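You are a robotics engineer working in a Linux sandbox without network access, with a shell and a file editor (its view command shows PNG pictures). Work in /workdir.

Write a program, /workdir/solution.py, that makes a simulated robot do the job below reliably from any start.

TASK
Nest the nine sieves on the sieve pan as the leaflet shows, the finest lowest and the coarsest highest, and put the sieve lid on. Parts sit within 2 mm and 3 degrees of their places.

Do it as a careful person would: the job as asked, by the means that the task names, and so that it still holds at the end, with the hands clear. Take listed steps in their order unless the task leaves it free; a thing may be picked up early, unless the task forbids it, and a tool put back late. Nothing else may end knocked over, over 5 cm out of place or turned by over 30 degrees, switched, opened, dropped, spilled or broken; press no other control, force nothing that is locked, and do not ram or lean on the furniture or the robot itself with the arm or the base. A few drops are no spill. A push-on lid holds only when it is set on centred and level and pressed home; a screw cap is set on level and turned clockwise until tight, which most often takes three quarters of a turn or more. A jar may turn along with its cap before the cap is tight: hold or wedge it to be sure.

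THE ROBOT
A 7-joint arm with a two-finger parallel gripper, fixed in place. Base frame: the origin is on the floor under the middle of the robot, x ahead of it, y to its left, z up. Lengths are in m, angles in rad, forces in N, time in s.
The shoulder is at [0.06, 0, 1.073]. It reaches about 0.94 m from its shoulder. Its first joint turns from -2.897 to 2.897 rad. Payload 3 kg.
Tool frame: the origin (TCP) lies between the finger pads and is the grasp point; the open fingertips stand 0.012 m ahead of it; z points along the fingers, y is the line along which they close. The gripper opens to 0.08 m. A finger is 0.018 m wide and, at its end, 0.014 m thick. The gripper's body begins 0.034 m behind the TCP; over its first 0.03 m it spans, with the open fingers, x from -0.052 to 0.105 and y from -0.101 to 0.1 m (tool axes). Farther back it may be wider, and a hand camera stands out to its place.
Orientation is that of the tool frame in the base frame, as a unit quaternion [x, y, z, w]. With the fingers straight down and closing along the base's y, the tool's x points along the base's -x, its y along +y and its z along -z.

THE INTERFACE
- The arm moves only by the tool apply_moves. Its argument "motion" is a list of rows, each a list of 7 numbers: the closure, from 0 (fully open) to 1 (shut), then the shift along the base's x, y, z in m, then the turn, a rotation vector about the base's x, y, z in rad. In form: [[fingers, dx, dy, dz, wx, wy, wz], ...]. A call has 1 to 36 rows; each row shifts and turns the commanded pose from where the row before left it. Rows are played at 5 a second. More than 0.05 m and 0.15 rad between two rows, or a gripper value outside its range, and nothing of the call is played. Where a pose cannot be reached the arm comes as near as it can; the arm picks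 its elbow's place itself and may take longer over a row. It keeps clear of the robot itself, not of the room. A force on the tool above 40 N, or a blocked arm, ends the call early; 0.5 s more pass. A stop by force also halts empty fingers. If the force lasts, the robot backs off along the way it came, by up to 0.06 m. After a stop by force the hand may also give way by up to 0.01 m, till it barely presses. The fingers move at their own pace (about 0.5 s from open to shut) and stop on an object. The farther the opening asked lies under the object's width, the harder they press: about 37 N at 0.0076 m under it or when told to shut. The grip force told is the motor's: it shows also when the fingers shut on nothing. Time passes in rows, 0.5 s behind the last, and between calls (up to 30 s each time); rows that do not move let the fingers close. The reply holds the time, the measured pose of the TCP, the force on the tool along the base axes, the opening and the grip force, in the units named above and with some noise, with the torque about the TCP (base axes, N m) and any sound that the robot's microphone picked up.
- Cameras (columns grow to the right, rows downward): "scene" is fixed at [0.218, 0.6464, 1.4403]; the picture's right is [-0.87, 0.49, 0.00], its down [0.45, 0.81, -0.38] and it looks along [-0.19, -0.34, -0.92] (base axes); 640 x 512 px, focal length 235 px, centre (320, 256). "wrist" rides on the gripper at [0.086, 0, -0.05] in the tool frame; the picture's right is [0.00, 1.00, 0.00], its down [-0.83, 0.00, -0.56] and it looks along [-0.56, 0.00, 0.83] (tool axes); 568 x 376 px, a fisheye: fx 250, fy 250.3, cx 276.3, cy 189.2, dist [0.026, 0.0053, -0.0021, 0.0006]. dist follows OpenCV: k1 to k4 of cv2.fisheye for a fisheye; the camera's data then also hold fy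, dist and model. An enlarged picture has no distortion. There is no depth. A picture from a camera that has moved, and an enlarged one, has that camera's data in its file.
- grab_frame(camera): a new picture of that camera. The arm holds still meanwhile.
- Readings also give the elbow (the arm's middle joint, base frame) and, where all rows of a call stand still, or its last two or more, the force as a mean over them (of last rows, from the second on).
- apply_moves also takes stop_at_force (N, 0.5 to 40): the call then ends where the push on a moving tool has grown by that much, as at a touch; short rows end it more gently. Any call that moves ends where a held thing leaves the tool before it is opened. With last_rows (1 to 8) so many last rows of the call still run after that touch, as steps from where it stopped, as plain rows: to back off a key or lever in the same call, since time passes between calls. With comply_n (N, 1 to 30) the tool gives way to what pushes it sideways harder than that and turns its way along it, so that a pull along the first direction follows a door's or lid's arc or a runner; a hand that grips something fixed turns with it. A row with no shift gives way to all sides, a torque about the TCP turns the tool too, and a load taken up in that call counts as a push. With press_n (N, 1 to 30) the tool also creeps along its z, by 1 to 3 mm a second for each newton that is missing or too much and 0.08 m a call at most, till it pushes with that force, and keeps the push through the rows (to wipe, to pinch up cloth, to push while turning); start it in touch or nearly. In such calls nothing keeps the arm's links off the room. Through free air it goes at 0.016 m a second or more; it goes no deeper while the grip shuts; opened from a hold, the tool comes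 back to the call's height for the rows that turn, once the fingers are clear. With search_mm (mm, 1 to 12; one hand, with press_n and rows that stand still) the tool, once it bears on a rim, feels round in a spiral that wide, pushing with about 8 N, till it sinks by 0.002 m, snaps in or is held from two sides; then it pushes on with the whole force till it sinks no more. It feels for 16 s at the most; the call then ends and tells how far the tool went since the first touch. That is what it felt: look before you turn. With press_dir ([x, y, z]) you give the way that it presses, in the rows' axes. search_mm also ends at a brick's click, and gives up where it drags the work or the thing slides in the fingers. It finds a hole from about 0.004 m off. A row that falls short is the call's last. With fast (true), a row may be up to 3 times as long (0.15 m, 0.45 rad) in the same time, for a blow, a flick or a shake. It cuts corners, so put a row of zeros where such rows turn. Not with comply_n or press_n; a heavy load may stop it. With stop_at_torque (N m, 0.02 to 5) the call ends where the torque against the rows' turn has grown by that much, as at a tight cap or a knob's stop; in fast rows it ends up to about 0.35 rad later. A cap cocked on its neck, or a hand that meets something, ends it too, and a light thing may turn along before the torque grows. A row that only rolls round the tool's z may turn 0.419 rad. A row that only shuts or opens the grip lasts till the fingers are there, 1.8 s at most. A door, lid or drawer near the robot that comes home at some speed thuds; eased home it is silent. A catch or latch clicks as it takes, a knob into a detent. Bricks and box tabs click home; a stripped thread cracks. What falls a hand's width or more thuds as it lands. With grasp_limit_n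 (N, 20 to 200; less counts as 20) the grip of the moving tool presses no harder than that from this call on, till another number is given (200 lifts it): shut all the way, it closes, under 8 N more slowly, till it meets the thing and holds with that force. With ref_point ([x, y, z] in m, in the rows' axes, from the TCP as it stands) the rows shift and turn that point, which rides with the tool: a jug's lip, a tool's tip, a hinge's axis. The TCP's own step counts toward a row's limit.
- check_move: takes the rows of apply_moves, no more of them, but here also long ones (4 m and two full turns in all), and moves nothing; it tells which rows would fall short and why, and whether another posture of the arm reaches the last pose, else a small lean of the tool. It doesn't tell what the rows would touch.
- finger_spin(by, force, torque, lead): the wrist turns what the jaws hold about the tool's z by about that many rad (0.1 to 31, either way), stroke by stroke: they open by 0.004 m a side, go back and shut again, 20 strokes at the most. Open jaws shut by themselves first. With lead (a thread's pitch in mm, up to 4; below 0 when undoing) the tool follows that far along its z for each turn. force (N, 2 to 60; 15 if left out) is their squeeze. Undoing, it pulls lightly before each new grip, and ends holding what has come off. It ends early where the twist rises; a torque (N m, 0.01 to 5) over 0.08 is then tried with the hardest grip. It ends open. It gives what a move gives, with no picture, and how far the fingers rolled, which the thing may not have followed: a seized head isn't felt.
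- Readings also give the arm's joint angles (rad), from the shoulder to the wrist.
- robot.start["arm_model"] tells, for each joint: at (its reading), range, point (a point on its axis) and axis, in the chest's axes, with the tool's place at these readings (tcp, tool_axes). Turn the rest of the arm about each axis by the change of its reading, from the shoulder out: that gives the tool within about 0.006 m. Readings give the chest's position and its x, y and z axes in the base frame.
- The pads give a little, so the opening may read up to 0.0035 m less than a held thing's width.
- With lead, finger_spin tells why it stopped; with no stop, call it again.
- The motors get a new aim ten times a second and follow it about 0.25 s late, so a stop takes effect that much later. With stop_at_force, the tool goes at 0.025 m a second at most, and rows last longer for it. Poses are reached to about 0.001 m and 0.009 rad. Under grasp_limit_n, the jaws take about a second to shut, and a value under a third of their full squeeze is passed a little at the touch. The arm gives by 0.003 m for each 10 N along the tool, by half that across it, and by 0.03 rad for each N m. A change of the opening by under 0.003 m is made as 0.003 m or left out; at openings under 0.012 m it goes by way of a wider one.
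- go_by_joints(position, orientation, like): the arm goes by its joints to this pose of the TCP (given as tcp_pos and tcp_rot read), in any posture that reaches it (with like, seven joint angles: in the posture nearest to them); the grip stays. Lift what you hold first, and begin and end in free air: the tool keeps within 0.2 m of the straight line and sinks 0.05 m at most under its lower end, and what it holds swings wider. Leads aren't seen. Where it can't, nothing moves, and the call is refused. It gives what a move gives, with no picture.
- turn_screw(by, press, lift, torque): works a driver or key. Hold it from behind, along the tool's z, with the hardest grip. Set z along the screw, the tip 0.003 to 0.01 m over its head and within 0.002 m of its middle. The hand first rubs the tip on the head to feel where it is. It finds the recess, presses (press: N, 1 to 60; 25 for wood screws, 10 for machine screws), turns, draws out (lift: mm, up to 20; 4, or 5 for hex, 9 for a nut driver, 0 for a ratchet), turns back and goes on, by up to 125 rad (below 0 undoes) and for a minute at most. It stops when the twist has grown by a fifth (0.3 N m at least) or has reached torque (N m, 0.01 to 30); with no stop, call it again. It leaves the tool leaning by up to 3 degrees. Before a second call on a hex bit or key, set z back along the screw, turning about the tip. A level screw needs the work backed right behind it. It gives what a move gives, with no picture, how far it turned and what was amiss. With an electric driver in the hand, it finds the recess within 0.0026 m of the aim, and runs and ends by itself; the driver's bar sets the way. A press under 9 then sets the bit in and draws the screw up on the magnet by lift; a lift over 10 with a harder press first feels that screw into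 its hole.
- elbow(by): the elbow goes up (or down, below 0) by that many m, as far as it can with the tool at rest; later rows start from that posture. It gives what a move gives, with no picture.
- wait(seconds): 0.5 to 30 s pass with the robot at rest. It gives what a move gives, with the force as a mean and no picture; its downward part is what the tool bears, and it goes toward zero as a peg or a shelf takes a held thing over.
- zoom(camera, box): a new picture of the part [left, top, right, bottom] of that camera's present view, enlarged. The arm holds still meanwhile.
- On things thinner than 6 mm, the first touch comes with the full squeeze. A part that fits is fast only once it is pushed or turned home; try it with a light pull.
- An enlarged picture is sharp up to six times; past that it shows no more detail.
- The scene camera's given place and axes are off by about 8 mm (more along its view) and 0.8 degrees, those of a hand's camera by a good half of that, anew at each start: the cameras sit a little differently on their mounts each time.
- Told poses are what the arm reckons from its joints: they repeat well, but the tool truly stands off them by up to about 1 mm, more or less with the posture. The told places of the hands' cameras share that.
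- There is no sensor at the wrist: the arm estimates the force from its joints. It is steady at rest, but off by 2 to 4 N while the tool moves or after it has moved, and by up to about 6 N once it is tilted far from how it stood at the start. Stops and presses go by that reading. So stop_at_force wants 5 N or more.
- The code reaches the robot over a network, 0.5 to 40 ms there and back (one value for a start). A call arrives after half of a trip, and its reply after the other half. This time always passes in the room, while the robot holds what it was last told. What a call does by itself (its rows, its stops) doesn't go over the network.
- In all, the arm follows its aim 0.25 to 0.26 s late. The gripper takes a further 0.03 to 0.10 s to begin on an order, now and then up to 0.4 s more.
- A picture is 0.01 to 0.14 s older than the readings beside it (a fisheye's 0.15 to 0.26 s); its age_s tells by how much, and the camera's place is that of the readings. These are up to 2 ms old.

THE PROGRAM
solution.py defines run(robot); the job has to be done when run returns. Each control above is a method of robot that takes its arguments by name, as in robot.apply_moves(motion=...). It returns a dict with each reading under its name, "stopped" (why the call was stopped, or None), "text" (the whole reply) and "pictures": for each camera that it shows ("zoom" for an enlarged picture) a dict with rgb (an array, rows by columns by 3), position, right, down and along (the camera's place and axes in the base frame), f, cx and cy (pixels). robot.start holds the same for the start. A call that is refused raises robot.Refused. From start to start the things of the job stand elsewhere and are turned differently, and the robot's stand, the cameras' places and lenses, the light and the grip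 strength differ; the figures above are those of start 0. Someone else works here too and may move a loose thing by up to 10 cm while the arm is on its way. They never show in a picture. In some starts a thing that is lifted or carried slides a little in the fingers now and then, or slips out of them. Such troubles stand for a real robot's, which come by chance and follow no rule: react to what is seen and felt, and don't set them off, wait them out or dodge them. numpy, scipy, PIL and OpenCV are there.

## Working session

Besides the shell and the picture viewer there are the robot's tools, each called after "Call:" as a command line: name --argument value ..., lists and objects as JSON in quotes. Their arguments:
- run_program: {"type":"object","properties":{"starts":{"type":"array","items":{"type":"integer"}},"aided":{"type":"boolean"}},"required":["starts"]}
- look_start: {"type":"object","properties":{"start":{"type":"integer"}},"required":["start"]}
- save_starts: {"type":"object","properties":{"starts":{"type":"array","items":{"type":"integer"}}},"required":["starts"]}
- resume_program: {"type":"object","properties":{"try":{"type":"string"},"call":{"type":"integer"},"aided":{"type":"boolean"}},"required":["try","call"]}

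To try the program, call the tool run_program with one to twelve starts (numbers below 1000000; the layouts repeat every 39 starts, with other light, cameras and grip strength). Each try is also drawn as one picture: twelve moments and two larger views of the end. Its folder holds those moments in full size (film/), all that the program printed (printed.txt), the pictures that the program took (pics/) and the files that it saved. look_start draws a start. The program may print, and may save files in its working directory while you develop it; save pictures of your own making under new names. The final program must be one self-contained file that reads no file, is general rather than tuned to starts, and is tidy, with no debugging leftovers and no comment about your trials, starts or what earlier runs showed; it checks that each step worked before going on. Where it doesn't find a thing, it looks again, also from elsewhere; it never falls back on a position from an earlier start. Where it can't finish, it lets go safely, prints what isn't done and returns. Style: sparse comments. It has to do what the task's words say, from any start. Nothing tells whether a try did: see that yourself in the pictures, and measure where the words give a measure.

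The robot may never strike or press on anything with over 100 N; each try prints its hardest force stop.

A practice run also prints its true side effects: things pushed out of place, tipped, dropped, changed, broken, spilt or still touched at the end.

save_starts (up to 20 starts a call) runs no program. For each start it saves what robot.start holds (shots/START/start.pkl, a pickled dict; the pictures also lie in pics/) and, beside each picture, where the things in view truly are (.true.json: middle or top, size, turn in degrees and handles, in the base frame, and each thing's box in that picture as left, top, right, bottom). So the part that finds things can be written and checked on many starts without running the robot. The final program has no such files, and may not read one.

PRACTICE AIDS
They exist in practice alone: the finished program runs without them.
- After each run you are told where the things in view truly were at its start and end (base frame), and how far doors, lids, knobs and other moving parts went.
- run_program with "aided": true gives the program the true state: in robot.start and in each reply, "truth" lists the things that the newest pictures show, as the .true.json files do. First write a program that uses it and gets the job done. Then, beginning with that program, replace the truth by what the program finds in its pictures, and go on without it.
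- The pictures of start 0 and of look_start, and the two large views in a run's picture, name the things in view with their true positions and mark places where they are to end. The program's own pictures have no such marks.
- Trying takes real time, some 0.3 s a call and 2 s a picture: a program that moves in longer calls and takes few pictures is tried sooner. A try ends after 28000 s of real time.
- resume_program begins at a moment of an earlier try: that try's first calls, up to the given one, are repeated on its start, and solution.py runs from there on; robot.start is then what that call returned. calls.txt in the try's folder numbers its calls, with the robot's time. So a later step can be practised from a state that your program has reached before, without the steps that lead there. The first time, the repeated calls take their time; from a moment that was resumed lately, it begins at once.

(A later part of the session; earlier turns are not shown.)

Call:
run_program --starts '[3,10,15,17,21,27,34,20]' --aided true

```text
start 3: the program ran to its end; ended at 123 s after 92 calls; force stops 0; side effects: none; picture: runs/007_start3/film.png
truly, at the start (base frame, m): sieve pan middle [0.146, 0.593, 0.755], turned -32.0 degrees; black sieve middle [0.598, 0.266, 0.756], turned 111.0 degrees; pink sieve middle [0.211, 0.424, 0.756], turned 18.0 degrees; purple sieve middle [0.451, 0.561, 0.756], turned 37.0 degrees; blue sieve middle [0.234, 0.755, 0.756], turned -12.0 degrees; teal sieve middle [0.356, 0.261, 0.756], turned -35.0 degrees; green sieve middle [0.353, 0.63, 0.756], turned 50.0 degrees; yellow sieve middle [0.628, 0.427, 0.756], turned 145.0 degrees; orange sieve middle [0.073, 0.477, 0.756], turned 148.0 degrees; red sieve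 middle [0.329, 0.506, 0.756], turned 40.0 degrees; sieve lid middle [0.488, 0.401, 0.754], turned -56.0 degrees
truly, at the end (base frame, m): sieve pan middle [0.146, 0.593, 0.755], turned -32.0 degrees; black sieve middle [0.598, 0.266, 0.756], turned 111.0 degrees; pink sieve middle [0.211, 0.424, 0.756], turned 18.0 degrees; purple sieve middle [0.451, 0.561, 0.756], turned 37.0 degrees; blue sieve middle [0.234, 0.755, 0.756], turned -12.0 degrees; teal sieve middle [0.356, 0.261, 0.756], turned -35.0 degrees; green sieve middle [0.353, 0.63, 0.756], turned 50.0 degrees; yellow sieve middle [0.628, 0.427, 0.756], turned 145.0 degrees; orange sieve middle [0.073, 0.477, 0.756], turned 148.0 degrees; red sieve middle [0.329, 0.506, 0.756], turned 40.0 degrees; sieve lid middle [0.488, 0.401, 0.754], turned -56.0 degrees; sieve leaflet middle [0.514, 0.738, 0.873], turned -47.0 degrees
truly, parts that move: height gauge probe slides from 0 (shut) to 75 (open) mm: 0 at the start, 0 to 0 on the way, 0 at the end
.992, 0.0, 0.002] F [0.9, 1.6, 0.1] T [-0.24, 0.1, 0.06] w 0.08 0.1 q [1.489, 0.59, -0.714, 2.082, 0.609, 0.682, 0.621] None
sieve lid t 44.2 [0.4923, 0.3866, 0.8401] [0.798, -0.602, 0.002, -0.001] F [0.4, 0.6, -0.3] T [-0.23, -0.26, -0.04] w 0.08 0.0 q [1.141, 0.487, -0.405, 2.103, 0.321, 0.606, -1.333] None
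pink sieve t 50.1 [0.1958, 0.4246, 0.8403] [0.034, 0.999, 0.0, -0.003] F [0.3, 1.3, 1.9] T [-0.27, -0.05, 0.03] w 0.08 0.1 q [1.604, 0.182, -0.318, 2.576, 0.157, 0.4, 1.213] None
pink sieve t 56.0 [0.2173, 0.4095, 0.8396] [0.848, -0.53, -0.001, 0.001] F [0.9, 0.3, 0.0] T [-0.04, 0.0, 0.09] w 0.08 0.0 q [1.583, 0.169, -0.351, 2.599, 0.159, 0.387, -0.935] None
pink sieve t 62.0 [0.2201, 0.437, 0.8396] [0.881, 0.473, 0.0, 0.0] F [-0.7, 0.5, 1.1] T [-0.2, -0.34, 0.05] w 0.08 0.2 q [1.569, 0.225, -0.323, 2.512, 0.176, 0.421, -3.035] None
orange sieve t 71.1 [0.0586, 0.473, 0.8397] [-0.125, 0.992, 0.001, -0.002] F [0.1, 0.5, 0.5] T [0.03, -0.16, 0.23] w 0.08 0.0 q [1.436, 0.229, 0.127, 2.491, -0.061, 0.424, 1.365] None
orange sieve t 77.0 [0.0836, 0.4664, 0.8405] [0.92, -0.391, 0.002, 0.001] F [0.1, 1.2, 0.3] T [-0.38, -0.16, 0.04] w 0.08 0.0 q [1.344, 0.216, 0.162, 2.506, -0.091, 0.426, -0.749] None
orange sieve t 82.8 [0.0763, 0.4914, 0.84] [0.796, 0.606, 0.003, -0.001] F [0.0, 2.1, 1.4] T [-0.21, -0.08, 0.08] w 0.08 0.0 q [1.251, 0.274, 0.265, 2.428, -0.169, 0.45, -2.786] None
red sieve t 93.0 [0.3145, 0.5082, 0.8399] [0.107, 0.994, 0.002, -0.001] F [0.1, 1.5, 1.0] T [-0.22, -0.17, 0.19] w 0.08 0.2 q [1.148, 0.424, -0.04, 2.154, 0.035, 0.562, 1.295] None
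red sieve t 98.8 [0.3334, 0.4923, 0.84] [0.807, -0.591, 0.0, -0.001] F [0.8, 1.6, 1.8] T [-0.26, -0.05, 0.11] w 0.08 0.0 q [0.855, 0.421, 0.201, 2.173, -0.154, 0.559, -0.707] None
red sieve t 104.7 [0.3392, 0.5167, 0.8391] [0.913, 0.408, -0.001, 0.001] F [-0.8, -0.3, -0.1] T [0.0, -0.35, 0.42] w 0.08 0.1 q [0.621, 0.52, 0.452, 2.063, -0.374, 0.641, -2.656] None
black sieve t 113.4 [0.5854, 0.2602, 0.8398] [-0.229, 0.973, -0.003, -0.002] F [0.4, 0.4, 1.7] T [-0.08, -0.11, 0.13] w 0.08 0.1 q [0.476, 0.464, -0.016, 2.08, 0.005, 0.6, -0.005] None
purple sieve t 118.3 [0.443, 0.5482, 0.8403] [-0.462, 0.887, 0.002, 0.0] F [0.4, 0.8, 1.6] T [-0.13, 0.0, 0.04] w 0.08 0.1 q [0.812, 0.667, 0.166, 1.731, -0.143, 0.752, 0.087] None
green sieve t 122.0 [0.347, 0.6167, 0.8403] [-0.539, 0.843, 0.004, -0.002] F [0.0, -0.5, -0.3] T [-0.02, -0.23, 0.12] w 0.08 0.0 q [0.925, 0.707, 0.237, 1.674, -0.206, 0.785, 0.117] None

start 10: the program ran to its end; ended at 121 s after 91 calls; force stops 0; side effects: none; picture: runs/007_start10/film.png
truly, at the start (base frame, m): sieve pan middle [0.349, 0.589, 0.755], turned -15.0 degrees; black sieve middle [0.65, 0.421, 0.756], turned -83.0 degrees; pink sieve middle [0.232, 0.515, 0.756], turned 156.0 degrees; purple sieve middle [0.582, 0.523, 0.756], turned 136.0 degrees; blue sieve middle [0.216, 0.81, 0.756], turned 79.0 degrees; teal sieve middle [0.355, 0.416, 0.756], turned -25.0 degrees; green sieve middle [0.46, 0.67, 0.756], turned -136.0 degrees; yellow sieve middle [0.486, 0.446, 0.756], turned -38.0 degrees; orange sieve middle [0.092, 0.694, 0.756], turned -85.0 degrees; red sieve middle [0.252, 0.665, 0.756], turned -59.0 degrees; sieve lid middle [0.574, 0.255, 0.754], turned -18.0 degrees
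truly, at the end (base frame, m): sieve pan middle [0.349, 0.589, 0.755], turned -15.0 degrees; black sieve middle [0.65, 0.421, 0.756], turned -83.0 degrees; pink sieve middle [0.232, 0.515, 0.756], turned 156.0 degrees; purple sieve middle [0.582, 0.523, 0.756], turned 136.0 degrees; blue sieve middle [0.216, 0.81, 0.756], turned 79.0 degrees; teal sieve middle [0.355, 0.416, 0.756], turned -25.0 degrees; green sieve middle [0.46, 0.67, 0.756], turned -136.0 degrees; yellow sieve middle [0.486, 0.446, 0.756], turned -38.0 degrees; orange sieve middle [0.092, 0.694, 0.756], turned -85.0 degrees; red sieve middle [0.252, 0.665, 0.756], turned -59.0 degrees; sieve lid middle [0.574, 0.255, 0.754], turned -18.0 degrees; sieve leaflet middle [0.626, 0.776, 0.873], turned -37.0 degrees; yellow lead middle [0.72, 0.149, 0.743]
 0.964, 0.0, 0.002] F [-0.7, -0.6, 0.3] T [0.16, 0.0, -0.06] w 0.08 0.1 q [0.937, 0.463, -0.442, 2.155, 0.347, 0.588, 0.785] None
sieve lid t 42.5 [0.574, 0.2406, 0.8401] [-0.704, 0.71, -0.002, 0.0] F [-0.7, -1.0, 0.8] T [0.17, 0.03, -0.14] w 0.08 0.0 q [0.607, 0.428, -0.164, 2.155, 0.119, 0.567, -1.204] None
pink sieve t 47.9 [0.2164, 0.5159, 0.8404] [0.025, 1.0, 0.001, -0.001] F [0.5, -0.2, 0.3] T [0.1, 0.19, 0.01] w 0.08 0.1 q [1.204, 0.361, 0.068, 2.262, -0.044, 0.518, 1.356] None
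pink sieve t 53.7 [0.2396, 0.502, 0.8402] [0.854, -0.52, 0.0, 0.0] F [-0.5, -0.1, -0.5] T [-0.06, 0.15, -0.04] w 0.08 0.0 q [0.953, 0.361, 0.26, 2.278, -0.183, 0.52, -0.691] None
pink sieve t 59.6 [0.2397, 0.528, 0.8396] [0.876, 0.483, 0.0, -0.002] F [-0.8, -0.4, 0.7] T [0.02, 0.01, -0.1] w 0.08 0.0 q [0.714, 0.463, 0.511, 2.18, -0.401, 0.585, -2.63] None
yellow sieve t 69.7 [0.473, 0.4534, 0.8401] [0.24, 0.971, 0.001, 0.001] F [-0.3, 0.1, 0.9] T [0.0, -0.06, -0.04] w 0.08 0.1 q [0.852, 0.524, -0.019, 1.979, 0.014, 0.637, 1.309] None
yellow sieve t 75.5 [0.4865, 0.4315, 0.8409] [0.719, -0.695, -0.001, 0.001] F [-0.4, 0.8, 0.4] T [-0.14, 0.0, -0.07] w 0.08 0.1 q [0.536, 0.525, 0.258, 1.998, -0.211, 0.646, -0.674] None
yellow sieve t 81.2 [0.4988, 0.4544, 0.8397] [0.961, 0.278, 0.002, 0.0] F [-1.0, -0.4, 1.6] T [0.01, -0.1, -0.14] w 0.08 0.1 q [0.276, 0.66, 0.562, 1.88, -0.504, 0.744, -2.583] None
red sieve t 89.8 [0.2372, 0.6656, 0.8403] [0.004, 1.0, 0.0, -0.001] F [0.2, 1.0, -0.4] T [-0.1, 0.15, -0.15] w 0.08 0.0 q [1.166, 0.723, 0.169, 1.632, -0.154, 0.799, 1.407] None
red sieve t 95.7 [0.2589, 0.6526, 0.8402] [0.865, -0.502, -0.001, 0.0] F [-0.8, 0.5, -0.3] T [0.06, -0.02, -0.06] w 0.08 0.1 q [0.845, 0.773, 0.501, 1.649, -0.466, 0.838, -0.546] None
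red sieve t 101.5 [0.259, 0.678, 0.8399] [0.867, 0.499, 0.0, -0.001] F [-0.8, 0.1, 0.9] T [0.09, -0.02, -0.02] w 0.08 0.1 q [0.681, 0.972, 0.792, 1.497, -0.771, 1.004, -2.506] None
orange sieve t 110.2 [0.091, 0.6791, 0.8411] [-0.692, 0.722, -0.002, 0.001] F [-0.5, -0.3, -0.9] T [0.09, 0.01, -0.04] w 0.08 0.1 q [1.152, 0.745, 0.433, 1.665, -0.405, 0.824, 0.234] None
black sieve t 116.2 [0.6377, 0.4126, 0.8405] [-0.306, 0.952, -0.002, 0.001] F [-0.1, 0.1, 0.2] T [-0.08, -0.02, -0.05] w 0.08 0.0 q [0.501, 0.782, 0.148, 1.52, -0.143, 0.85, 0.08] None
purple sieve t 119.8 [0.5711, 0.5131, 0.8402] [-0.384, 0.923, 0.002, 0.0] F [-0.4, -0.9, 0.7] T [0.22, -0.04, 0.01] w 0.08 0.0 q [0.628, 0.834, 0.202, 1.436, -0.188, 0.888, 0.096] None

start 15: the program ran to its end; ended at 120 s after 93 calls; force stops 0; side effects: none; picture: runs/007_start15/film.png
truly, at the start (base frame, m): sieve pan middle [0.317, 0.449, 0.755], turned 158.0 degrees; black sieve middle [0.6, 0.389, 0.756], turned -49.0 degrees; pink sieve middle [0.122, 0.517, 0.756], turned -43.0 degrees; purple sieve middle [0.492, 0.476, 0.756], turned -13.0 degrees; blue sieve middle [0.217, 0.746, 0.756], turned 94.0 degrees; teal sieve middle [0.229, 0.355, 0.756], turned -30.0 degrees; green sieve middle [0.411, 0.624, 0.756], turned -25.0 degrees; yellow sieve middle [0.424, 0.378, 0.756], turned -43.0 degrees; orange sieve middle [0.07, 0.675, 0.756], turned -94.0 degrees; red sieve middle [0.287, 0.578, 0.756], turned -44.0 degrees; sieve lid middle [0.424, 0.217, 0.754], turned -117.0 degrees
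truly, at the end (base frame, m): sieve pan middle [0.317, 0.449, 0.755], turned 158.0 degrees; black sieve middle [0.6, 0.389, 0.756], turned -49.0 degrees; pink sieve middle [0.122, 0.517, 0.756], turned -43.0 degrees; purple sieve middle [0.492, 0.476, 0.756], turned -13.0 degrees; blue sieve middle [0.217, 0.746, 0.756], turned 94.0 degrees; teal sieve middle [0.229, 0.355, 0.756], turned -30.0 degrees; green sieve middle [0.411, 0.624, 0.756], turned -25.0 degrees; yellow sieve middle [0.424, 0.378, 0.756], turned -43.0 degrees; orange sieve middle [0.07, 0.675, 0.756], turned -94.0 degrees; red sieve middle [0.287, 0.578, 0.756], turned -44.0 degrees; sieve lid middle [0.424, 0.217, 0.754], turned -117.0 degrees; height gauge middle [0.102, 1.022, 1.057], turned 135.0 degrees
-0.5, -0.1, -0.1] T [0.07, -0.06, -0.02] w 0.08 0.1 q [1.014, 0.124, -0.415, 2.67, 0.129, 0.363, 0.942] None
sieve lid t 42.0 [0.4252, 0.2024, 0.8395] [0.731, -0.683, -0.001, -0.001] F [-1.1, 1.0, 1.1] T [-0.19, -0.22, -0.08] w 0.08 0.0 q [1.161, 0.143, -0.607, 2.665, 0.232, 0.367, -1.3] None
pink sieve t 47.2 [0.1068, 0.5149, 0.8396] [-0.078, 0.997, -0.001, -0.002] F [-0.5, 0.0, 0.3] T [-0.01, -0.24, -0.11] w 0.08 0.1 q [1.456, 0.316, 0.023, 2.339, -0.009, 0.49, 1.328] None
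pink sieve t 53.0 [0.131, 0.5052, 0.8393] [0.902, -0.431, 0.002, 0.001] F [-1.2, -0.3, -0.8] T [0.04, -0.14, 0.02] w 0.08 0.2 q [1.248, 0.309, 0.171, 2.36, -0.12, 0.483, -0.731] None
pink sieve t 58.7 [0.1268, 0.5308, 0.8396] [0.822, 0.57, -0.001, 0.001] F [-0.5, 1.3, -0.7] T [-0.07, 0.0, -0.09] w 0.08 0.1 q [1.031, 0.386, 0.393, 2.265, -0.284, 0.538, -2.71] None
yellow sieve t 69.6 [0.4103, 0.3852, 0.8393] [0.244, 0.97, 0.0, 0.001] F [0.3, -1.1, 1.0] T [0.11, -0.22, 0.17] w 0.08 0.0 q [0.824, 0.325, 0.007, 2.327, -0.009, 0.489, 1.332] None
yellow sieve t 75.4 [0.4247, 0.3632, 0.8397] [0.717, -0.697, 0.0, 0.003] F [0.0, 1.5, 0.2] T [-0.2, 0.04, -0.16] w 0.08 0.1 q [0.569, 0.319, 0.202, 2.342, -0.134, 0.494, -0.721] None
yellow sieve t 81.1 [0.4362, 0.3868, 0.8401] [0.961, 0.275, -0.001, 0.003] F [-0.4, 1.4, 1.7] T [-0.17, 0.0, -0.08] w 0.08 0.1 q [0.391, 0.394, 0.389, 2.248, -0.291, 0.548, -2.693] None
red sieve t 90.2 [0.2722, 0.5799, 0.8408] [0.053, 0.999, 0.001, -0.001] F [-0.1, 0.6, 0.4] T [-0.02, 0.0, -0.14] w 0.08 0.0 q [1.056, 0.539, 0.168, 1.958, -0.138, 0.654, 1.417] None
red sieve t 96.0 [0.293, 0.5642, 0.8414] [0.841, -0.542, -0.001, -0.004] F [0.0, 0.2, 2.0] T [-0.05, -0.11, -0.03] w 0.08 0.1 q [0.712, 0.576, 0.478, 1.977, -0.414, 0.675, -0.548] None
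red sieve t 101.8 [0.2955, 0.5905, 0.8402] [0.889, 0.459, -0.001, 0.0] F [-1.1, -0.8, 0.2] T [0.27, -0.21, -0.01] w 0.08 0.1 q [0.469, 0.782, 0.794, 1.838, -0.731, 0.845, -2.461] None
purple sieve t 109.8 [0.4824, 0.4652, 0.8407] [-0.407, 0.914, 0.0, 0.0] F [-2.5, 0.0, -0.7] T [-0.01, -0.26, -0.08] w 0.08 0.1 q [0.543, 0.583, 0.304, 1.906, -0.262, 0.691, 0.166] None
black sieve t 113.4 [0.5873, 0.3815, 0.84] [-0.31, 0.951, 0.001, -0.001] F [0.0, -0.5, 0.2] T [-0.01, 0.02, -0.06] w 0.08 0.2 q [0.412, 0.63, 0.232, 1.808, -0.199, 0.728, 0.119] None
orange sieve t 119.2 [0.0689, 0.6598, 0.8396] [-0.703, 0.711, 0.002, 0.0] F [-0.4, -2.4, 1.4] T [0.21, -0.05, -0.07] w 0.08 0.0 q [1.084, 0.723, 0.527, 1.758, -0.48, 0.791, 0.286] None

start 17: the program ran to its end; ended at 120 s after 92 calls; force stops 0; side effects: none; picture: runs/007_start17/film.png
truly, at the start (base frame, m): sieve pan middle [0.322, 0.518, 0.755], turned -54.0 degrees; black sieve middle [0.597, 0.441, 0.756], turned -137.0 degrees; pink sieve middle [0.215, 0.426, 0.756], turned 157.0 degrees; purple sieve middle [0.493, 0.492, 0.756], turned -47.0 degrees; blue sieve middle [0.165, 0.76, 0.756], turned 130.0 degrees; teal sieve middle [0.313, 0.343, 0.756], turned -33.0 degrees; green sieve middle [0.415, 0.614, 0.756], turned -28.0 degrees; yellow sieve middle [0.397, 0.412, 0.756], turned -50.0 degrees; orange sieve middle [0.089, 0.629, 0.756], turned -177.0 degrees; red sieve middle [0.241, 0.606, 0.756], turned -52.0 degrees; sieve lid middle [0.512, 0.187, 0.754], turned -152.0 degrees; blue lead middle [0.59, 0.018, 0.743]; yellow lead middle [0.649, 0.078, 0.743]
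truly, at the end (base frame, m): sieve pan middle [0.322, 0.518, 0.755], turned -54.0 degrees; black sieve middle [0.597, 0.441, 0.756], turned -137.0 degrees; pink sieve middle [0.215, 0.426, 0.756], turned 157.0 degrees; purple sieve middle [0.493, 0.492, 0.756], turned -47.0 degrees; blue sieve middle [0.165, 0.76, 0.756], turned 130.0 degrees; teal sieve middle [0.313, 0.343, 0.756], turned -33.0 degrees; green sieve middle [0.415, 0.614, 0.756], turned -28.0 degrees; yellow sieve middle [0.397, 0.412, 0.756], turned -50.0 degrees; orange sieve middle [0.089, 0.629, 0.756], turned -177.0 degrees; red sieve middle [0.241, 0.606, 0.756], turned -52.0 degrees; sieve lid middle [0.512, 0.187, 0.754], turned -152.0 degrees; sieve leaflet middle [0.554, 0.74, 0.873], turned -40.0 degrees; yellow lead middle [0.649, 0.078, 0.743]
1] w 0.0799 0.0 q [0.782, 0.258, -0.337, 2.459, 0.201, 0.449, 0.887] None
sieve lid t 44.1 [0.5113, 0.1712, 0.8401] [-0.679, 0.734, -0.001, 0.003] F [-1.3, -0.2, 0.3] T [-0.06, -0.11, -0.15] w 0.0799 0.1 q [0.627, 0.253, -0.244, 2.459, 0.145, 0.436, -1.236] None
pink sieve t 49.5 [0.2, 0.427, 0.8397] [0.038, 0.999, 0.002, 0.0] F [0.8, -0.4, -1.3] T [0.09, 0.09, 0.0] w 0.0799 0.1 q [0.923, 0.188, 0.307, 2.567, -0.143, 0.394, 1.433] None
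pink sieve t 55.4 [0.2213, 0.4131, 0.8395] [0.846, -0.533, 0.003, 0.001] F [1.0, 1.1, -2.8] T [0.02, 0.09, -0.17] w 0.0799 0.1 q [0.84, 0.178, 0.332, 2.583, -0.164, 0.396, -0.7] None
pink sieve t 61.2 [0.2232, 0.4384, 0.8396] [0.882, 0.471, 0.004, -0.001] F [1.0, -0.7, -1.7] T [-0.02, -0.01, -0.05] w 0.0799 0.1 q [0.841, 0.23, 0.344, 2.506, -0.197, 0.419, -2.766] None
yellow sieve t 71.1 [0.3827, 0.4189, 0.8397] [0.206, 0.979, 0.001, 0.001] F [-0.6, -0.2, -1.0] T [0.06, -0.11, -0.16] w 0.0799 0.0 q [0.717, 0.346, 0.185, 2.299, -0.133, 0.503, 1.424] None
yellow sieve t 76.9 [0.3987, 0.3972, 0.8396] [0.746, -0.666, 0.0, -0.002] F [-1.4, 0.3, -1.1] T [0.06, -0.25, -0.22] w 0.0799 0.0 q [0.454, 0.354, 0.387, 2.318, -0.274, 0.506, -0.625] None
yellow sieve t 82.8 [0.4092, 0.4207, 0.8393] [0.949, 0.314, 0.001, 0.001] F [-2.1, 0.4, -0.6] T [0.0, -0.17, -0.01] w 0.0799 0.1 q [0.211, 0.478, 0.641, 2.211, -0.513, 0.597, -2.548] None
orange sieve t 91.2 [0.0731, 0.6258, 0.8404] [-0.113, 0.994, 0.002, 0.0] F [0.6, -0.9, -0.1] T [0.15, 0.22, -0.06] w 0.0799 0.0 q [1.162, 0.597, 0.403, 1.915, -0.351, 0.695, 1.548] None
orange sieve t 97.1 [0.0983, 0.6182, 0.8398] [0.917, -0.399, -0.001, 0.001] F [-2.2, -2.0, -1.3] T [0.39, -0.27, 0.05] w 0.0799 0.0 q [0.824, 0.702, 0.726, 1.916, -0.654, 0.777, -0.401] None
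orange sieve t 103.0 [0.0931, 0.6432, 0.8398] [0.803, 0.596, 0.002, -0.002] F [-1.1, -0.8, -0.6] T [0.14, -0.02, -0.15] w 0.0799 0.0 q [0.667, 0.946, 0.991, 1.784, -0.96, 0.974, -2.351] None
red sieve t 111.2 [0.237, 0.5915, 0.8395] [-0.597, 0.802, 0.0, -0.001] F [0.3, -1.0, -1.3] T [0.09, 0.03, -0.17] w 0.0799 0.0 q [0.749, 0.623, 0.553, 1.937, -0.483, 0.717, 0.311] None
purple sieve t 115.6 [0.4826, 0.4804, 0.8398] [-0.412, 0.911, 0.0, 0.003] F [0.3, -0.6, 0.0] T [0.12, 0.08, -0.12] w 0.0799 0.0 q [0.457, 0.635, 0.417, 1.857, -0.375, 0.721, 0.237] None
black sieve t 119.1 [0.5864, 0.4322, 0.8406] [-0.335, 0.942, 0.0, 0.002] F [0.5, -2.0, -0.7] T [0.2, 0.03, -0.07] w 0.0799 0.0 q [0.368, 0.731, 0.368, 1.665, -0.342, 0.805, 0.208] None

start 21: the program ran to its end; ended at 121 s after 90 calls; force stops 0; side effects: none; picture: runs/007_start21/film.png
truly, at the start (base frame, m): sieve pan middle [0.56, 0.423, 0.755], turned -67.0 degrees; black sieve middle [0.694, 0.284, 0.756], turned 12.0 degrees; pink sieve middle [0.179, 0.592, 0.756], turned 47.0 degrees; purple sieve middle [0.647, 0.501, 0.756], turned -134.0 degrees; blue sieve middle [0.374, 0.751, 0.756], turned -137.0 degrees; teal sieve middle [0.511, 0.292, 0.756], turned -150.0 degrees; green sieve middle [0.369, 0.597, 0.756], turned 13.0 degrees; yellow sieve middle [0.429, 0.371, 0.756], turned -131.0 degrees; orange sieve middle [0.26, 0.673, 0.756], turned -89.0 degrees; red sieve middle [0.473, 0.52, 0.756], turned 74.0 degrees; sieve lid middle [0.637, 0.176, 0.754], turned 49.0 degrees
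truly, at the end (base frame, m): sieve pan middle [0.56, 0.423, 0.755], turned -67.0 degrees; black sieve middle [0.694, 0.284, 0.756], turned 12.0 degrees; pink sieve middle [0.179, 0.592, 0.756], turned 47.0 degrees; purple sieve middle [0.647, 0.501, 0.756], turned -134.0 degrees; blue sieve middle [0.374, 0.751, 0.756], turned -137.0 degrees; teal sieve middle [0.511, 0.292, 0.756], turned -150.0 degrees; green sieve middle [0.369, 0.597, 0.756], turned 13.0 degrees; yellow sieve middle [0.429, 0.371, 0.756], turned -131.0 degrees; orange sieve middle [0.26, 0.673, 0.756], turned -89.0 degrees; red sieve middle [0.473, 0.52, 0.756], turned 74.0 degrees; sieve lid middle [0.637, 0.176, 0.754], turned 49.0 degrees; height gauge middle [0.244, 1.022, 1.057], turned 135.0 degrees
 -0.001, 0.0] F [0.2, 0.0, -0.5] T [-0.04, 0.08, 0.01] w 0.08 0.1 q [1.065, 0.663, -0.77, 2.007, 0.681, 0.747, 0.581] None
sieve lid t 42.1 [0.6349, 0.1621, 0.8401] [-0.642, 0.767, 0.001, 0.0] F [-0.8, -0.2, 0.5] T [-0.13, -0.21, 0.08] w 0.08 0.1 q [0.724, 0.541, -0.452, 2.028, 0.382, 0.654, -1.375] None
teal sieve t 48.3 [0.5, 0.3013, 0.8405] [0.357, 0.934, 0.002, 0.0] F [-0.9, -0.9, 0.1] T [0.06, -0.14, 0.06] w 0.08 0.0 q [1.25, 0.435, -0.616, 2.264, 0.475, 0.565, 0.998] None
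teal sieve t 54.1 [0.5082, 0.2763, 0.8398] [-0.633, 0.774, 0.0, -0.002] F [-1.0, -0.3, 0.4] T [-0.04, -0.02, 0.04] w 0.08 0.1 q [0.977, 0.368, -0.401, 2.293, 0.283, 0.529, -1.016] None
teal sieve t 60.0 [0.5258, 0.2973, 0.84] [0.987, 0.163, 0.003, -0.001] F [-0.9, 0.3, -0.6] T [-0.12, -0.01, 0.1] w 0.08 0.1 q [0.731, 0.393, -0.157, 2.217, 0.119, 0.532, -2.981] None
pink sieve t 68.2 [0.164, 0.5909, 0.8406] [-0.037, 0.999, 0.002, -0.001] F [-1.6, -0.3, 0.3] T [0.02, -0.2, 0.1] w 0.08 0.1 q [1.475, 0.494, -0.079, 2.033, 0.068, 0.614, 1.278] None
pink sieve t 74.0 [0.1868, 0.5793, 0.8396] [0.884, -0.467, -0.003, 0.001] F [-0.8, -0.5, 0.2] T [0.1, -0.22, 0.14] w 0.08 0.1 q [1.133, 0.49, 0.222, 2.054, -0.169, 0.614, -0.703] None
pink sieve t 79.8 [0.1843, 0.6069, 0.8404] [0.845, 0.535, 0.0, 0.001] F [-1.3, 0.6, 0.3] T [-0.08, -0.19, -0.05] w 0.08 0.0 q [0.874, 0.613, 0.515, 1.934, -0.452, 0.71, -2.611] None
red sieve t 90.2 [0.4589, 0.5247, 0.8394] [0.2, 0.98, 0.001, -0.001] F [-1.2, -0.6, 0.6] T [-0.05, -0.13, 0.0] w 0.08 0.1 q [1.073, 0.644, -0.168, 1.775, 0.155, 0.735, 1.227] None
red sieve t 96.1 [0.4749, 0.5052, 0.8405] [0.752, -0.659, -0.003, -0.001] F [-0.3, 0.1, 0.2] T [-0.02, -0.18, 0.04] w 0.08 0.1 q [0.731, 0.628, 0.164, 1.801, -0.136, 0.724, -0.737] None
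red sieve t 102.0 [0.4844, 0.5297, 0.8412] [0.946, 0.325, 0.0, -0.002] F [0.3, 0.8, -0.2] T [-0.18, -0.1, 0.07] w 0.08 0.0 q [0.463, 0.763, 0.501, 1.667, -0.461, 0.831, -2.641] None
green sieve t 109.2 [0.3629, 0.5839, 0.8397] [-0.517, 0.856, -0.001, -0.002] F [-0.5, -0.7, -0.1] T [-0.06, -0.18, 0.11] w 0.08 0.1 q [0.965, 0.639, 0.138, 1.778, -0.122, 0.737, 0.08] None
black sieve t 114.4 [0.6808, 0.2779, 0.8399] [-0.21, 0.978, -0.004, 0.0] F [0.4, -0.4, -0.3] T [-0.04, 0.0, 0.02] w 0.08 0.1 q [0.499, 0.695, -0.087, 1.676, 0.07, 0.778, -0.04] None
orange sieve t 120.3 [0.2545, 0.6589, 0.84] [-0.598, 0.802, 0.0, 0.002] F [-1.0, -0.4, 0.3] T [0.09, -0.19, 0.02] w 0.08 0.0 q [1.094, 0.723, 0.22, 1.642, -0.204, 0.796, 0.122] None

start 27: the program ran to its end; ended at 121 s after 91 calls; force stops 0; side effects: none; picture: runs/007_start27/film.png
truly, at the start (base frame, m): sieve pan middle [0.493, 0.427, 0.755], turned 113.0 degrees; black sieve middle [0.633, 0.175, 0.756], turned 119.0 degrees; pink sieve middle [0.241, 0.385, 0.756], turned 101.0 degrees; purple sieve middle [0.68, 0.318, 0.756], turned 16.0 degrees; blue sieve middle [0.246, 0.628, 0.756], turned 44.0 degrees; teal sieve middle [0.529, 0.26, 0.756], turned 152.0 degrees; green sieve middle [0.418, 0.588, 0.756], turned -140.0 degrees; yellow sieve middle [0.403, 0.328, 0.756], turned -109.0 degrees; orange sieve middle [0.158, 0.529, 0.756], turned 33.0 degrees; red sieve middle [0.297, 0.494, 0.756], turned -40.0 degrees; sieve lid middle [0.438, 0.173, 0.754], turned -87.0 degrees
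truly, at the end (base frame, m): sieve pan middle [0.493, 0.427, 0.755], turned 113.0 degrees; black sieve middle [0.633, 0.175, 0.756], turned 119.0 degrees; pink sieve middle [0.241, 0.385, 0.756], turned 101.0 degrees; purple sieve middle [0.68, 0.318, 0.756], turned 16.0 degrees; blue sieve middle [0.246, 0.628, 0.756], turned 44.0 degrees; teal sieve middle [0.529, 0.26, 0.756], turned 152.0 degrees; green sieve middle [0.418, 0.588, 0.756], turned -140.0 degrees; yellow sieve middle [0.403, 0.328, 0.756], turned -109.0 degrees; orange sieve middle [0.158, 0.529, 0.756], turned 33.0 degrees; red sieve middle [0.297, 0.494, 0.756], turned -40.0 degrees; sieve lid middle [0.438, 0.173, 0.754], turned -87.0 degrees; height gauge middle [0.173, 0.951, 1.057], turned 135.0 degrees
truly, parts that move: height gauge probe slides from 0 (shut) to 75 (open) mm: 0 at the start, 0 to 0 on the way, 0 at the end
, 0.12] w 0.0799 0.0 q [1.593, 0.22, -1.033, 2.676, 0.49, 0.4, 0.681] None
sieve lid t 42.0 [0.4367, 0.1579, 0.8396] [-0.692, 0.722, -0.002, -0.002] F [0.4, -1.6, -2.3] T [0.18, 0.02, 0.1] w 0.0799 0.2 q [2.054, -0.586, -1.824, 2.609, -1.059, 0.667, -0.394] None
yellow sieve t 48.1 [0.3899, 0.3346, 0.8397] [0.265, 0.964, 0.001, 0.001] F [0.0, -0.8, -2.2] T [0.03, -0.11, 0.18] w 0.0799 0.1 q [1.648, 0.328, -0.785, 2.478, 0.517, 0.478, 0.963] None
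yellow sieve t 54.0 [0.4027, 0.3128, 0.8399] [-0.704, 0.71, 0.0, -0.001] F [0.4, -0.2, -2.4] T [-0.09, -0.01, 0.08] w 0.0799 0.0 q [1.506, 0.283, -0.703, 2.503, 0.422, 0.459, -1.126] None
yellow sieve t 59.7 [0.4159, 0.3352, 0.8393] [0.967, 0.256, 0.0, -0.003] F [0.1, -2.5, -0.9] T [0.13, -0.02, 0.08] w 0.0799 0.1 q [1.339, 0.309, -0.539, 2.424, 0.363, 0.473, -3.164] None
teal sieve t 69.7 [0.5176, 0.2706, 0.8398] [0.388, 0.922, -0.002, -0.001] F [-0.2, -0.5, -1.4] T [-0.05, -0.06, 0.17] w 0.0799 0.1 q [1.346, 0.497, -0.775, 2.251, 0.616, 0.614, 0.906] None
teal sieve t 75.4 [0.5249, 0.2455, 0.8398] [-0.606, 0.795, 0.001, -0.001] F [0.2, -0.8, -2.3] T [0.05, 0.06, 0.19] w 0.0799 0.1 q [1.038, 0.391, -0.522, 2.293, 0.384, 0.539, -1.087] None
teal sieve t 81.2 [0.5436, 0.2635, 0.839] [0.992, 0.129, 0.0, 0.001] F [0.4, -0.3, -1.1] T [0.05, -0.02, 0.11] w 0.0799 0.0 q [0.768, 0.403, -0.258, 2.215, 0.192, 0.545, -3.033] None
orange sieve t 89.2 [0.144, 0.5277, 0.84] [-0.046, 0.999, 0.003, -0.001] F [0.8, -1.5, -1.9] T [0.15, 0.05, 0.04] w 0.0799 0.1 q [1.401, 0.351, 0.01, 2.283, 0.0, 0.501, 1.319] None
orange sieve t 95.0 [0.1664, 0.5177, 0.84] [0.888, -0.46, 0.001, -0.004] F [1.3, -1.4, -2.8] T [0.08, -0.02, 0.09] w 0.0799 0.2 q [1.161, 0.346, 0.195, 2.302, -0.145, 0.497, -0.714] None
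orange sieve t 100.8 [0.1639, 0.5434, 0.8398] [0.842, 0.539, -0.003, 0.003] F [1.6, -0.6, -2.0] T [-0.03, 0.09, 0.1] w 0.0799 0.1 q [0.916, 0.44, 0.449, 2.194, -0.34, 0.583, -2.665] None
red sieve t 108.5 [0.2895, 0.4811, 0.8399] [-0.531, 0.847, 0.001, -0.001] F [-0.4, -1.5, -0.6] T [0.17, -0.09, 0.09] w 0.0799 0.0 q [0.949, 0.354, 0.166, 2.281, -0.115, 0.513, 0.086] None
black sieve t 113.7 [0.6192, 0.1714, 0.8392] [-0.149, 0.989, -0.004, 0.002] F [1.9, -0.9, -0.7] T [-0.04, 0.13, 0.07] w 0.0799 0.1 q [0.469, 0.468, -0.169, 2.089, 0.12, 0.593, -0.08] None
blue sieve t 119.6 [0.2416, 0.6129, 0.8399] [-0.599, 0.801, 0.001, -0.001] F [0.3, 0.0, -1.7] T [-0.06, 0.07, 0.13] w 0.0799 0.0 q [1.077, 0.599, 0.218, 1.864, -0.188, 0.7, 0.119] None

start 34: the program ran to its end; ended at 124 s after 92 calls; force stops 0; side effects: none; picture: runs/007_start34/film.png
truly, at the start (base frame, m): sieve pan middle [0.645, 0.069, 0.755], turned -102.0 degrees; black sieve middle [0.796, -0.317, 0.756], turned 142.0 degrees; pink sieve middle [0.575, 0.216, 0.756], turned -89.0 degrees; purple sieve middle [0.796, -0.115, 0.756], turned -25.0 degrees; blue sieve middle [0.876, 0.326, 0.756], turned 103.0 degrees; teal sieve middle [0.589, -0.08, 0.756], turned -41.0 degrees; green sieve middle [0.838, 0.177, 0.756], turned -90.0 degrees; yellow sieve middle [0.794, 0.017, 0.756], turned -171.0 degrees; orange sieve middle [0.599, 0.355, 0.756], turned 4.0 degrees; red sieve middle [0.681, 0.201, 0.756], turned -108.0 degrees; sieve lid middle [0.655, -0.297, 0.754], turned 87.0 degrees
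truly, at the end (base frame, m): sieve pan middle [0.645, 0.069, 0.755], turned -102.0 degrees; black sieve middle [0.796, -0.317, 0.756], turned 142.0 degrees; pink sieve middle [0.575, 0.216, 0.756], turned -89.0 degrees; purple sieve middle [0.796, -0.115, 0.756], turned -25.0 degrees; blue sieve middle [0.876, 0.326, 0.756], turned 103.0 degrees; teal sieve middle [0.589, -0.08, 0.756], turned -41.0 degrees; green sieve middle [0.838, 0.177, 0.756], turned -90.0 degrees; yellow sieve middle [0.794, 0.017, 0.756], turned -171.0 degrees; orange sieve middle [0.599, 0.355, 0.756], turned 4.0 degrees; red sieve middle [0.681, 0.201, 0.756], turned -108.0 degrees; sieve lid middle [0.655, -0.297, 0.754], turned 87.0 degrees; sieve leaflet middle [1.047, -0.017, 0.873], turned -79.0 degrees
0.2] T [-0.06, 0.2, -0.01] w 0.0799 0.0 q [0.058, 0.724, -0.559, 1.768, 0.504, 0.794, 0.716] None
sieve lid t 44.0 [0.6434, -0.3062, 0.8402] [-0.312, 0.95, 0.0, -0.001] F [0.8, -0.1, -0.1] T [-0.14, 0.1, 0.05] w 0.0799 0.1 q [-0.279, 0.649, -0.223, 1.775, 0.197, 0.742, -1.239] None
pink sieve t 51.2 [0.565, 0.2293, 0.8395] [0.438, 0.899, 0.0, 0.001] F [0.7, -0.3, -0.3] T [0.03, 0.13, 0.09] w 0.0799 0.0 q [0.517, 0.396, -0.087, 2.204, 0.061, 0.543, 1.29] None
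pink sieve t 57.1 [0.5702, 0.2032, 0.8405] [-0.565, 0.825, -0.001, 0.001] F [0.5, -0.2, 0.0] T [0.07, 0.15, 0.03] w 0.0799 0.1 q [0.223, 0.386, 0.148, 2.224, -0.113, 0.538, -0.742] None
pink sieve t 63.0 [0.5895, 0.2186, 0.8401] [0.997, 0.077, -0.001, 0.0] F [-0.7, -0.5, 0.6] T [-0.07, 0.0, 0.02] w 0.0799 0.0 q [-0.042, 0.478, 0.424, 2.124, -0.339, 0.606, -2.674] None
orange sieve t 72.2 [0.5886, 0.3645, 0.8403] [0.349, 0.937, -0.002, 0.001] F [0.9, -1.3, -0.7] T [0.11, 0.09, 0.12] w 0.0799 0.1 q [0.588, 0.593, 0.016, 1.854, -0.019, 0.696, 1.33] None
orange sieve t 78.3 [0.5958, 0.3405, 0.8395] [-0.637, 0.771, 0.002, -0.002] F [0.2, -0.9, -0.5] T [-0.02, 0.06, 0.2] w 0.0799 0.1 q [0.253, 0.607, 0.332, 1.874, -0.286, 0.71, -0.634] None
orange sieve t 84.2 [0.6128, 0.3604, 0.8401] [0.985, 0.17, 0.001, -0.003] F [-0.9, -1.3, -0.5] T [0.14, -0.18, 0.04] w 0.0799 0.0 q [0.0, 0.77, 0.651, 1.749, -0.602, 0.827, -2.55] None
red sieve t 94.2 [0.6725, 0.2135, 0.8396] [0.471, 0.882, -0.001, 0.0] F [0.1, -1.0, -0.2] T [0.03, 0.03, 0.16] w 0.0799 0.0 q [0.346, 0.609, -0.01, 1.824, 0.01, 0.709, 1.311] None
red sieve t 100.2 [0.6742, 0.1885, 0.8409] [-0.528, 0.849, 0.0, 0.004] F [0.5, -1.1, 0.3] T [0.05, 0.15, -0.03] w 0.0799 0.0 q [0.017, 0.614, 0.297, 1.854, -0.258, 0.705, -0.651] None
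red sieve t 106.1 [0.6958, 0.2021, 0.8391] [0.999, 0.036, -0.001, 0.0] F [0.5, -0.4, -0.4] T [-0.09, 0.06, 0.01] w 0.0799 0.0 q [-0.244, 0.785, 0.634, 1.71, -0.592, 0.848, -2.559] None
yellow sieve t 114.2 [0.7787, 0.0169, 0.8405] [-0.012, 1.0, 0.0, 0.0] F [-0.8, -1.8, 0.5] T [0.01, -0.04, 0.07] w 0.0799 0.1 q [-0.051, 0.806, 0.094, 1.47, -0.091, 0.869, 0.049] None
purple sieve t 118.0 [0.7807, -0.113, 0.8398] [0.078, 0.997, -0.001, 0.001] F [0.0, -0.3, -0.9] T [-0.08, 0.02, 0.0] w 0.0799 0.0 q [-0.199, 0.84, 0.056, 1.407, -0.054, 0.894, 0.03] None
green sieve t 122.6 [0.8235, 0.1745, 0.8393] [-0.11, 0.994, 0.003, -0.001] F [0.8, -0.4, -0.5] T [-0.02, 0.05, 0.03] w 0.0799 0.1 q [0.143, 1.079, 0.145, 0.977, -0.136, 1.096, 0.054] None

start 20: the program ran to its end; ended at 120 s after 92 calls; force stops 0; side effects: none; picture: runs/007_start20/film.png
truly, at the start (base frame, m): sieve pan middle [0.431, 0.149, 0.755], turned 64.0 degrees; black sieve middle [0.485, 0.012, 0.756], turned 90.0 degrees; pink sieve middle [0.401, 0.288, 0.756], turned 60.0 degrees; purple sieve middle [0.606, 0.174, 0.756], turned -98.0 degrees; blue sieve middle [0.601, 0.442, 0.756], turned 177.0 degrees; teal sieve middle [0.356, 0.022, 0.756], turned 80.0 degrees; green sieve middle [0.635, 0.311, 0.756], turned -96.0 degrees; yellow sieve middle [0.663, -0.009, 0.756], turned -120.0 degrees; orange sieve middle [0.43, 0.411, 0.756], turned 99.0 degrees; red sieve middle [0.515, 0.294, 0.756], turned -89.0 degrees; sieve lid middle [0.394, -0.161, 0.754], turned -60.0 degrees
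truly, at the end (base frame, m): sieve pan middle [0.431, 0.149, 0.755], turned 64.0 degrees; black sieve middle [0.485, 0.012, 0.756], turned 90.0 degrees; pink sieve middle [0.401, 0.288, 0.756], turned 60.0 degrees; purple sieve middle [0.606, 0.174, 0.756], turned -98.0 degrees; blue sieve middle [0.601, 0.442, 0.756], turned 177.0 degrees; teal sieve middle [0.356, 0.022, 0.756], turned 80.0 degrees; green sieve middle [0.635, 0.311, 0.756], turned -96.0 degrees; yellow sieve middle [0.663, -0.009, 0.756], turned -120.0 degrees; orange sieve middle [0.43, 0.411, 0.756], turned 99.0 degrees; red sieve middle [0.544, 0.359, 0.756], turned -90.0 degrees; sieve lid middle [0.394, -0.161, 0.754], turned -60.0 degrees; sieve leaflet middle [0.858, 0.117, 0.873], turned -90.0 degrees
.06, -0.1] w 0.0801 0.1 q [-0.265, -0.003, -0.152, 2.845, -0.014, 0.297, 1.054] None
sieve lid t 42.6 [0.3814, -0.1702, 0.8397] [-0.32, 0.947, 0.001, 0.002] F [-1.5, 0.3, 1.3] T [-0.04, -0.06, -0.05] w 0.0801 0.0 q [0.051, 0.002, -0.536, 2.84, 0.019, 0.3, -1.154] None
black sieve t 48.4 [0.4804, 0.0264, 0.8398] [0.593, 0.805, -0.001, 0.0] F [0.4, -0.2, 0.2] T [-0.05, 0.2, 0.15] w 0.0801 0.0 q [-0.042, 0.12, 0.098, 2.658, -0.035, 0.363, 1.358] None
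black sieve t 54.2 [0.475, 0.0007, 0.8396] [-0.402, 0.916, -0.003, 0.0] F [-0.9, -0.2, 0.9] T [0.0, 0.0, 0.02] w 0.0801 0.0 q [0.026, 0.108, -0.023, 2.681, -0.009, 0.351, -0.817] None
black sieve t 60.0 [0.499, 0.0088, 0.8399] [0.994, -0.108, -0.001, -0.002] F [-0.7, 0.2, 2.4] T [-0.2, -0.14, -0.16] w 0.0801 0.0 q [0.08, 0.159, -0.056, 2.601, 0.038, 0.384, -2.936] None
pink sieve t 68.3 [0.3884, 0.297, 0.8394] [0.293, 0.956, 0.001, -0.001] F [-1.3, 0.7, -0.2] T [-0.01, -0.12, 0.03] w 0.0801 0.1 q [0.051, 0.211, 0.63, 2.581, -0.314, 0.405, 1.555] None
pink sieve t 74.5 [0.3991, 0.2731, 0.8402] [-0.681, 0.733, -0.001, 0.002] F [-0.6, 0.0, 0.2] T [0.08, 0.08, 0.01] w 0.0801 0.0 q [-0.016, 0.192, 0.641, 2.608, -0.305, 0.393, -0.6] None
pink sieve t 80.4 [0.4147, 0.2949, 0.8401] [0.974, 0.227, 0.001, 0.001] F [-0.9, -0.8, 0.2] T [0.08, 0.02, -0.06] w 0.0801 0.1 q [0.007, 0.258, 0.632, 2.517, -0.368, 0.44, -2.639] None
red sieve t 90.0 [0.5032, 0.3045, 0.8396] [0.356, 0.935, 0.003, 0.001] F [-1.0, 1.2, 1.9] T [-0.03, -0.1, 0.03] w 0.0801 0.0 q [0.051, 0.419, 0.524, 2.255, -0.396, 0.548, 1.606] None
red sieve t 95.9 [0.5121, 0.2795, 0.8406] [-0.636, 0.772, 0.001, -0.002] F [-0.1, 0.0, 0.6] T [-0.02, 0.11, -0.08] w 0.0801 0.1 q [-0.283, 0.508, 0.799, 2.25, -0.635, 0.627, -0.387] None
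red sieve t 101.7 [0.5289, 0.2988, 0.8398] [0.986, 0.164, 0.0, 0.001] F [-0.5, -0.2, 0.1] T [-0.01, 0.1, 0.03] w 0.0801 0.1 q [-0.483, 0.787, 1.063, 2.126, -0.976, 0.845, -2.276] None
orange sieve t 108.7 [0.4192, 0.4008, 0.84] [-0.408, 0.913, 0.001, -0.002] F [-0.1, 0.9, 1.6] T [-0.19, 0.06, 0.15] w 0.0801 0.0 q [0.056, 0.503, 0.752, 2.231, -0.599, 0.618, 0.412] None
purple sieve t 114.8 [0.5916, 0.1684, 0.8394] [-0.152, 0.988, -0.002, 0.001] F [-0.9, -0.1, 0.3] T [-0.1, -0.01, -0.08] w 0.0801 0.1 q [-0.321, 0.496, 0.609, 2.171, -0.501, 0.613, 0.347] None
yellow sieve t 118.6 [0.6481, -0.0088, 0.8394] [0.006, 1.0, -0.001, 0.001] F [-1.2, -0.3, 0.0] T [-0.02, -0.14, 0.0] w 0.0801 0.0 q [-0.501, 0.529, 0.485, 2.063, -0.41, 0.639, 0.274] None
```

```bash
cd /workdir; python3 -c "
from tmp.mt import *
H=[];S=[]
for s in (3,10,15,17,21,27,34,20):
    L=pickle.load(open(f'runs/007_start{s}/log.pkl','rb'))
    H+=[l for l in L if l['tag']=='hand']; S+=[L[0]]
print(len(H))
ims=[cv2.resize(h['pic']['rgb'][:,:,::-1],(400,320),interpolation=cv2.INTER_AREA) for h in H[:16]]
while len(ims)%4: ims.append(ims[0]*0)
cv2.imwrite('tmp/a.jpg',np.vstack([np.hstack(ims[i:i+4]) for i in range(0,len(ims),4)]))
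ims=[h['pic']['rgb'][:,:,::-1] for h in S[:6]]
cv2.imwrite('tmp/b.jpg',np.vstack([np.hstack(ims[i:i+3]) for i in range(0,len(ims),3)]))
"
```

```text
20
```

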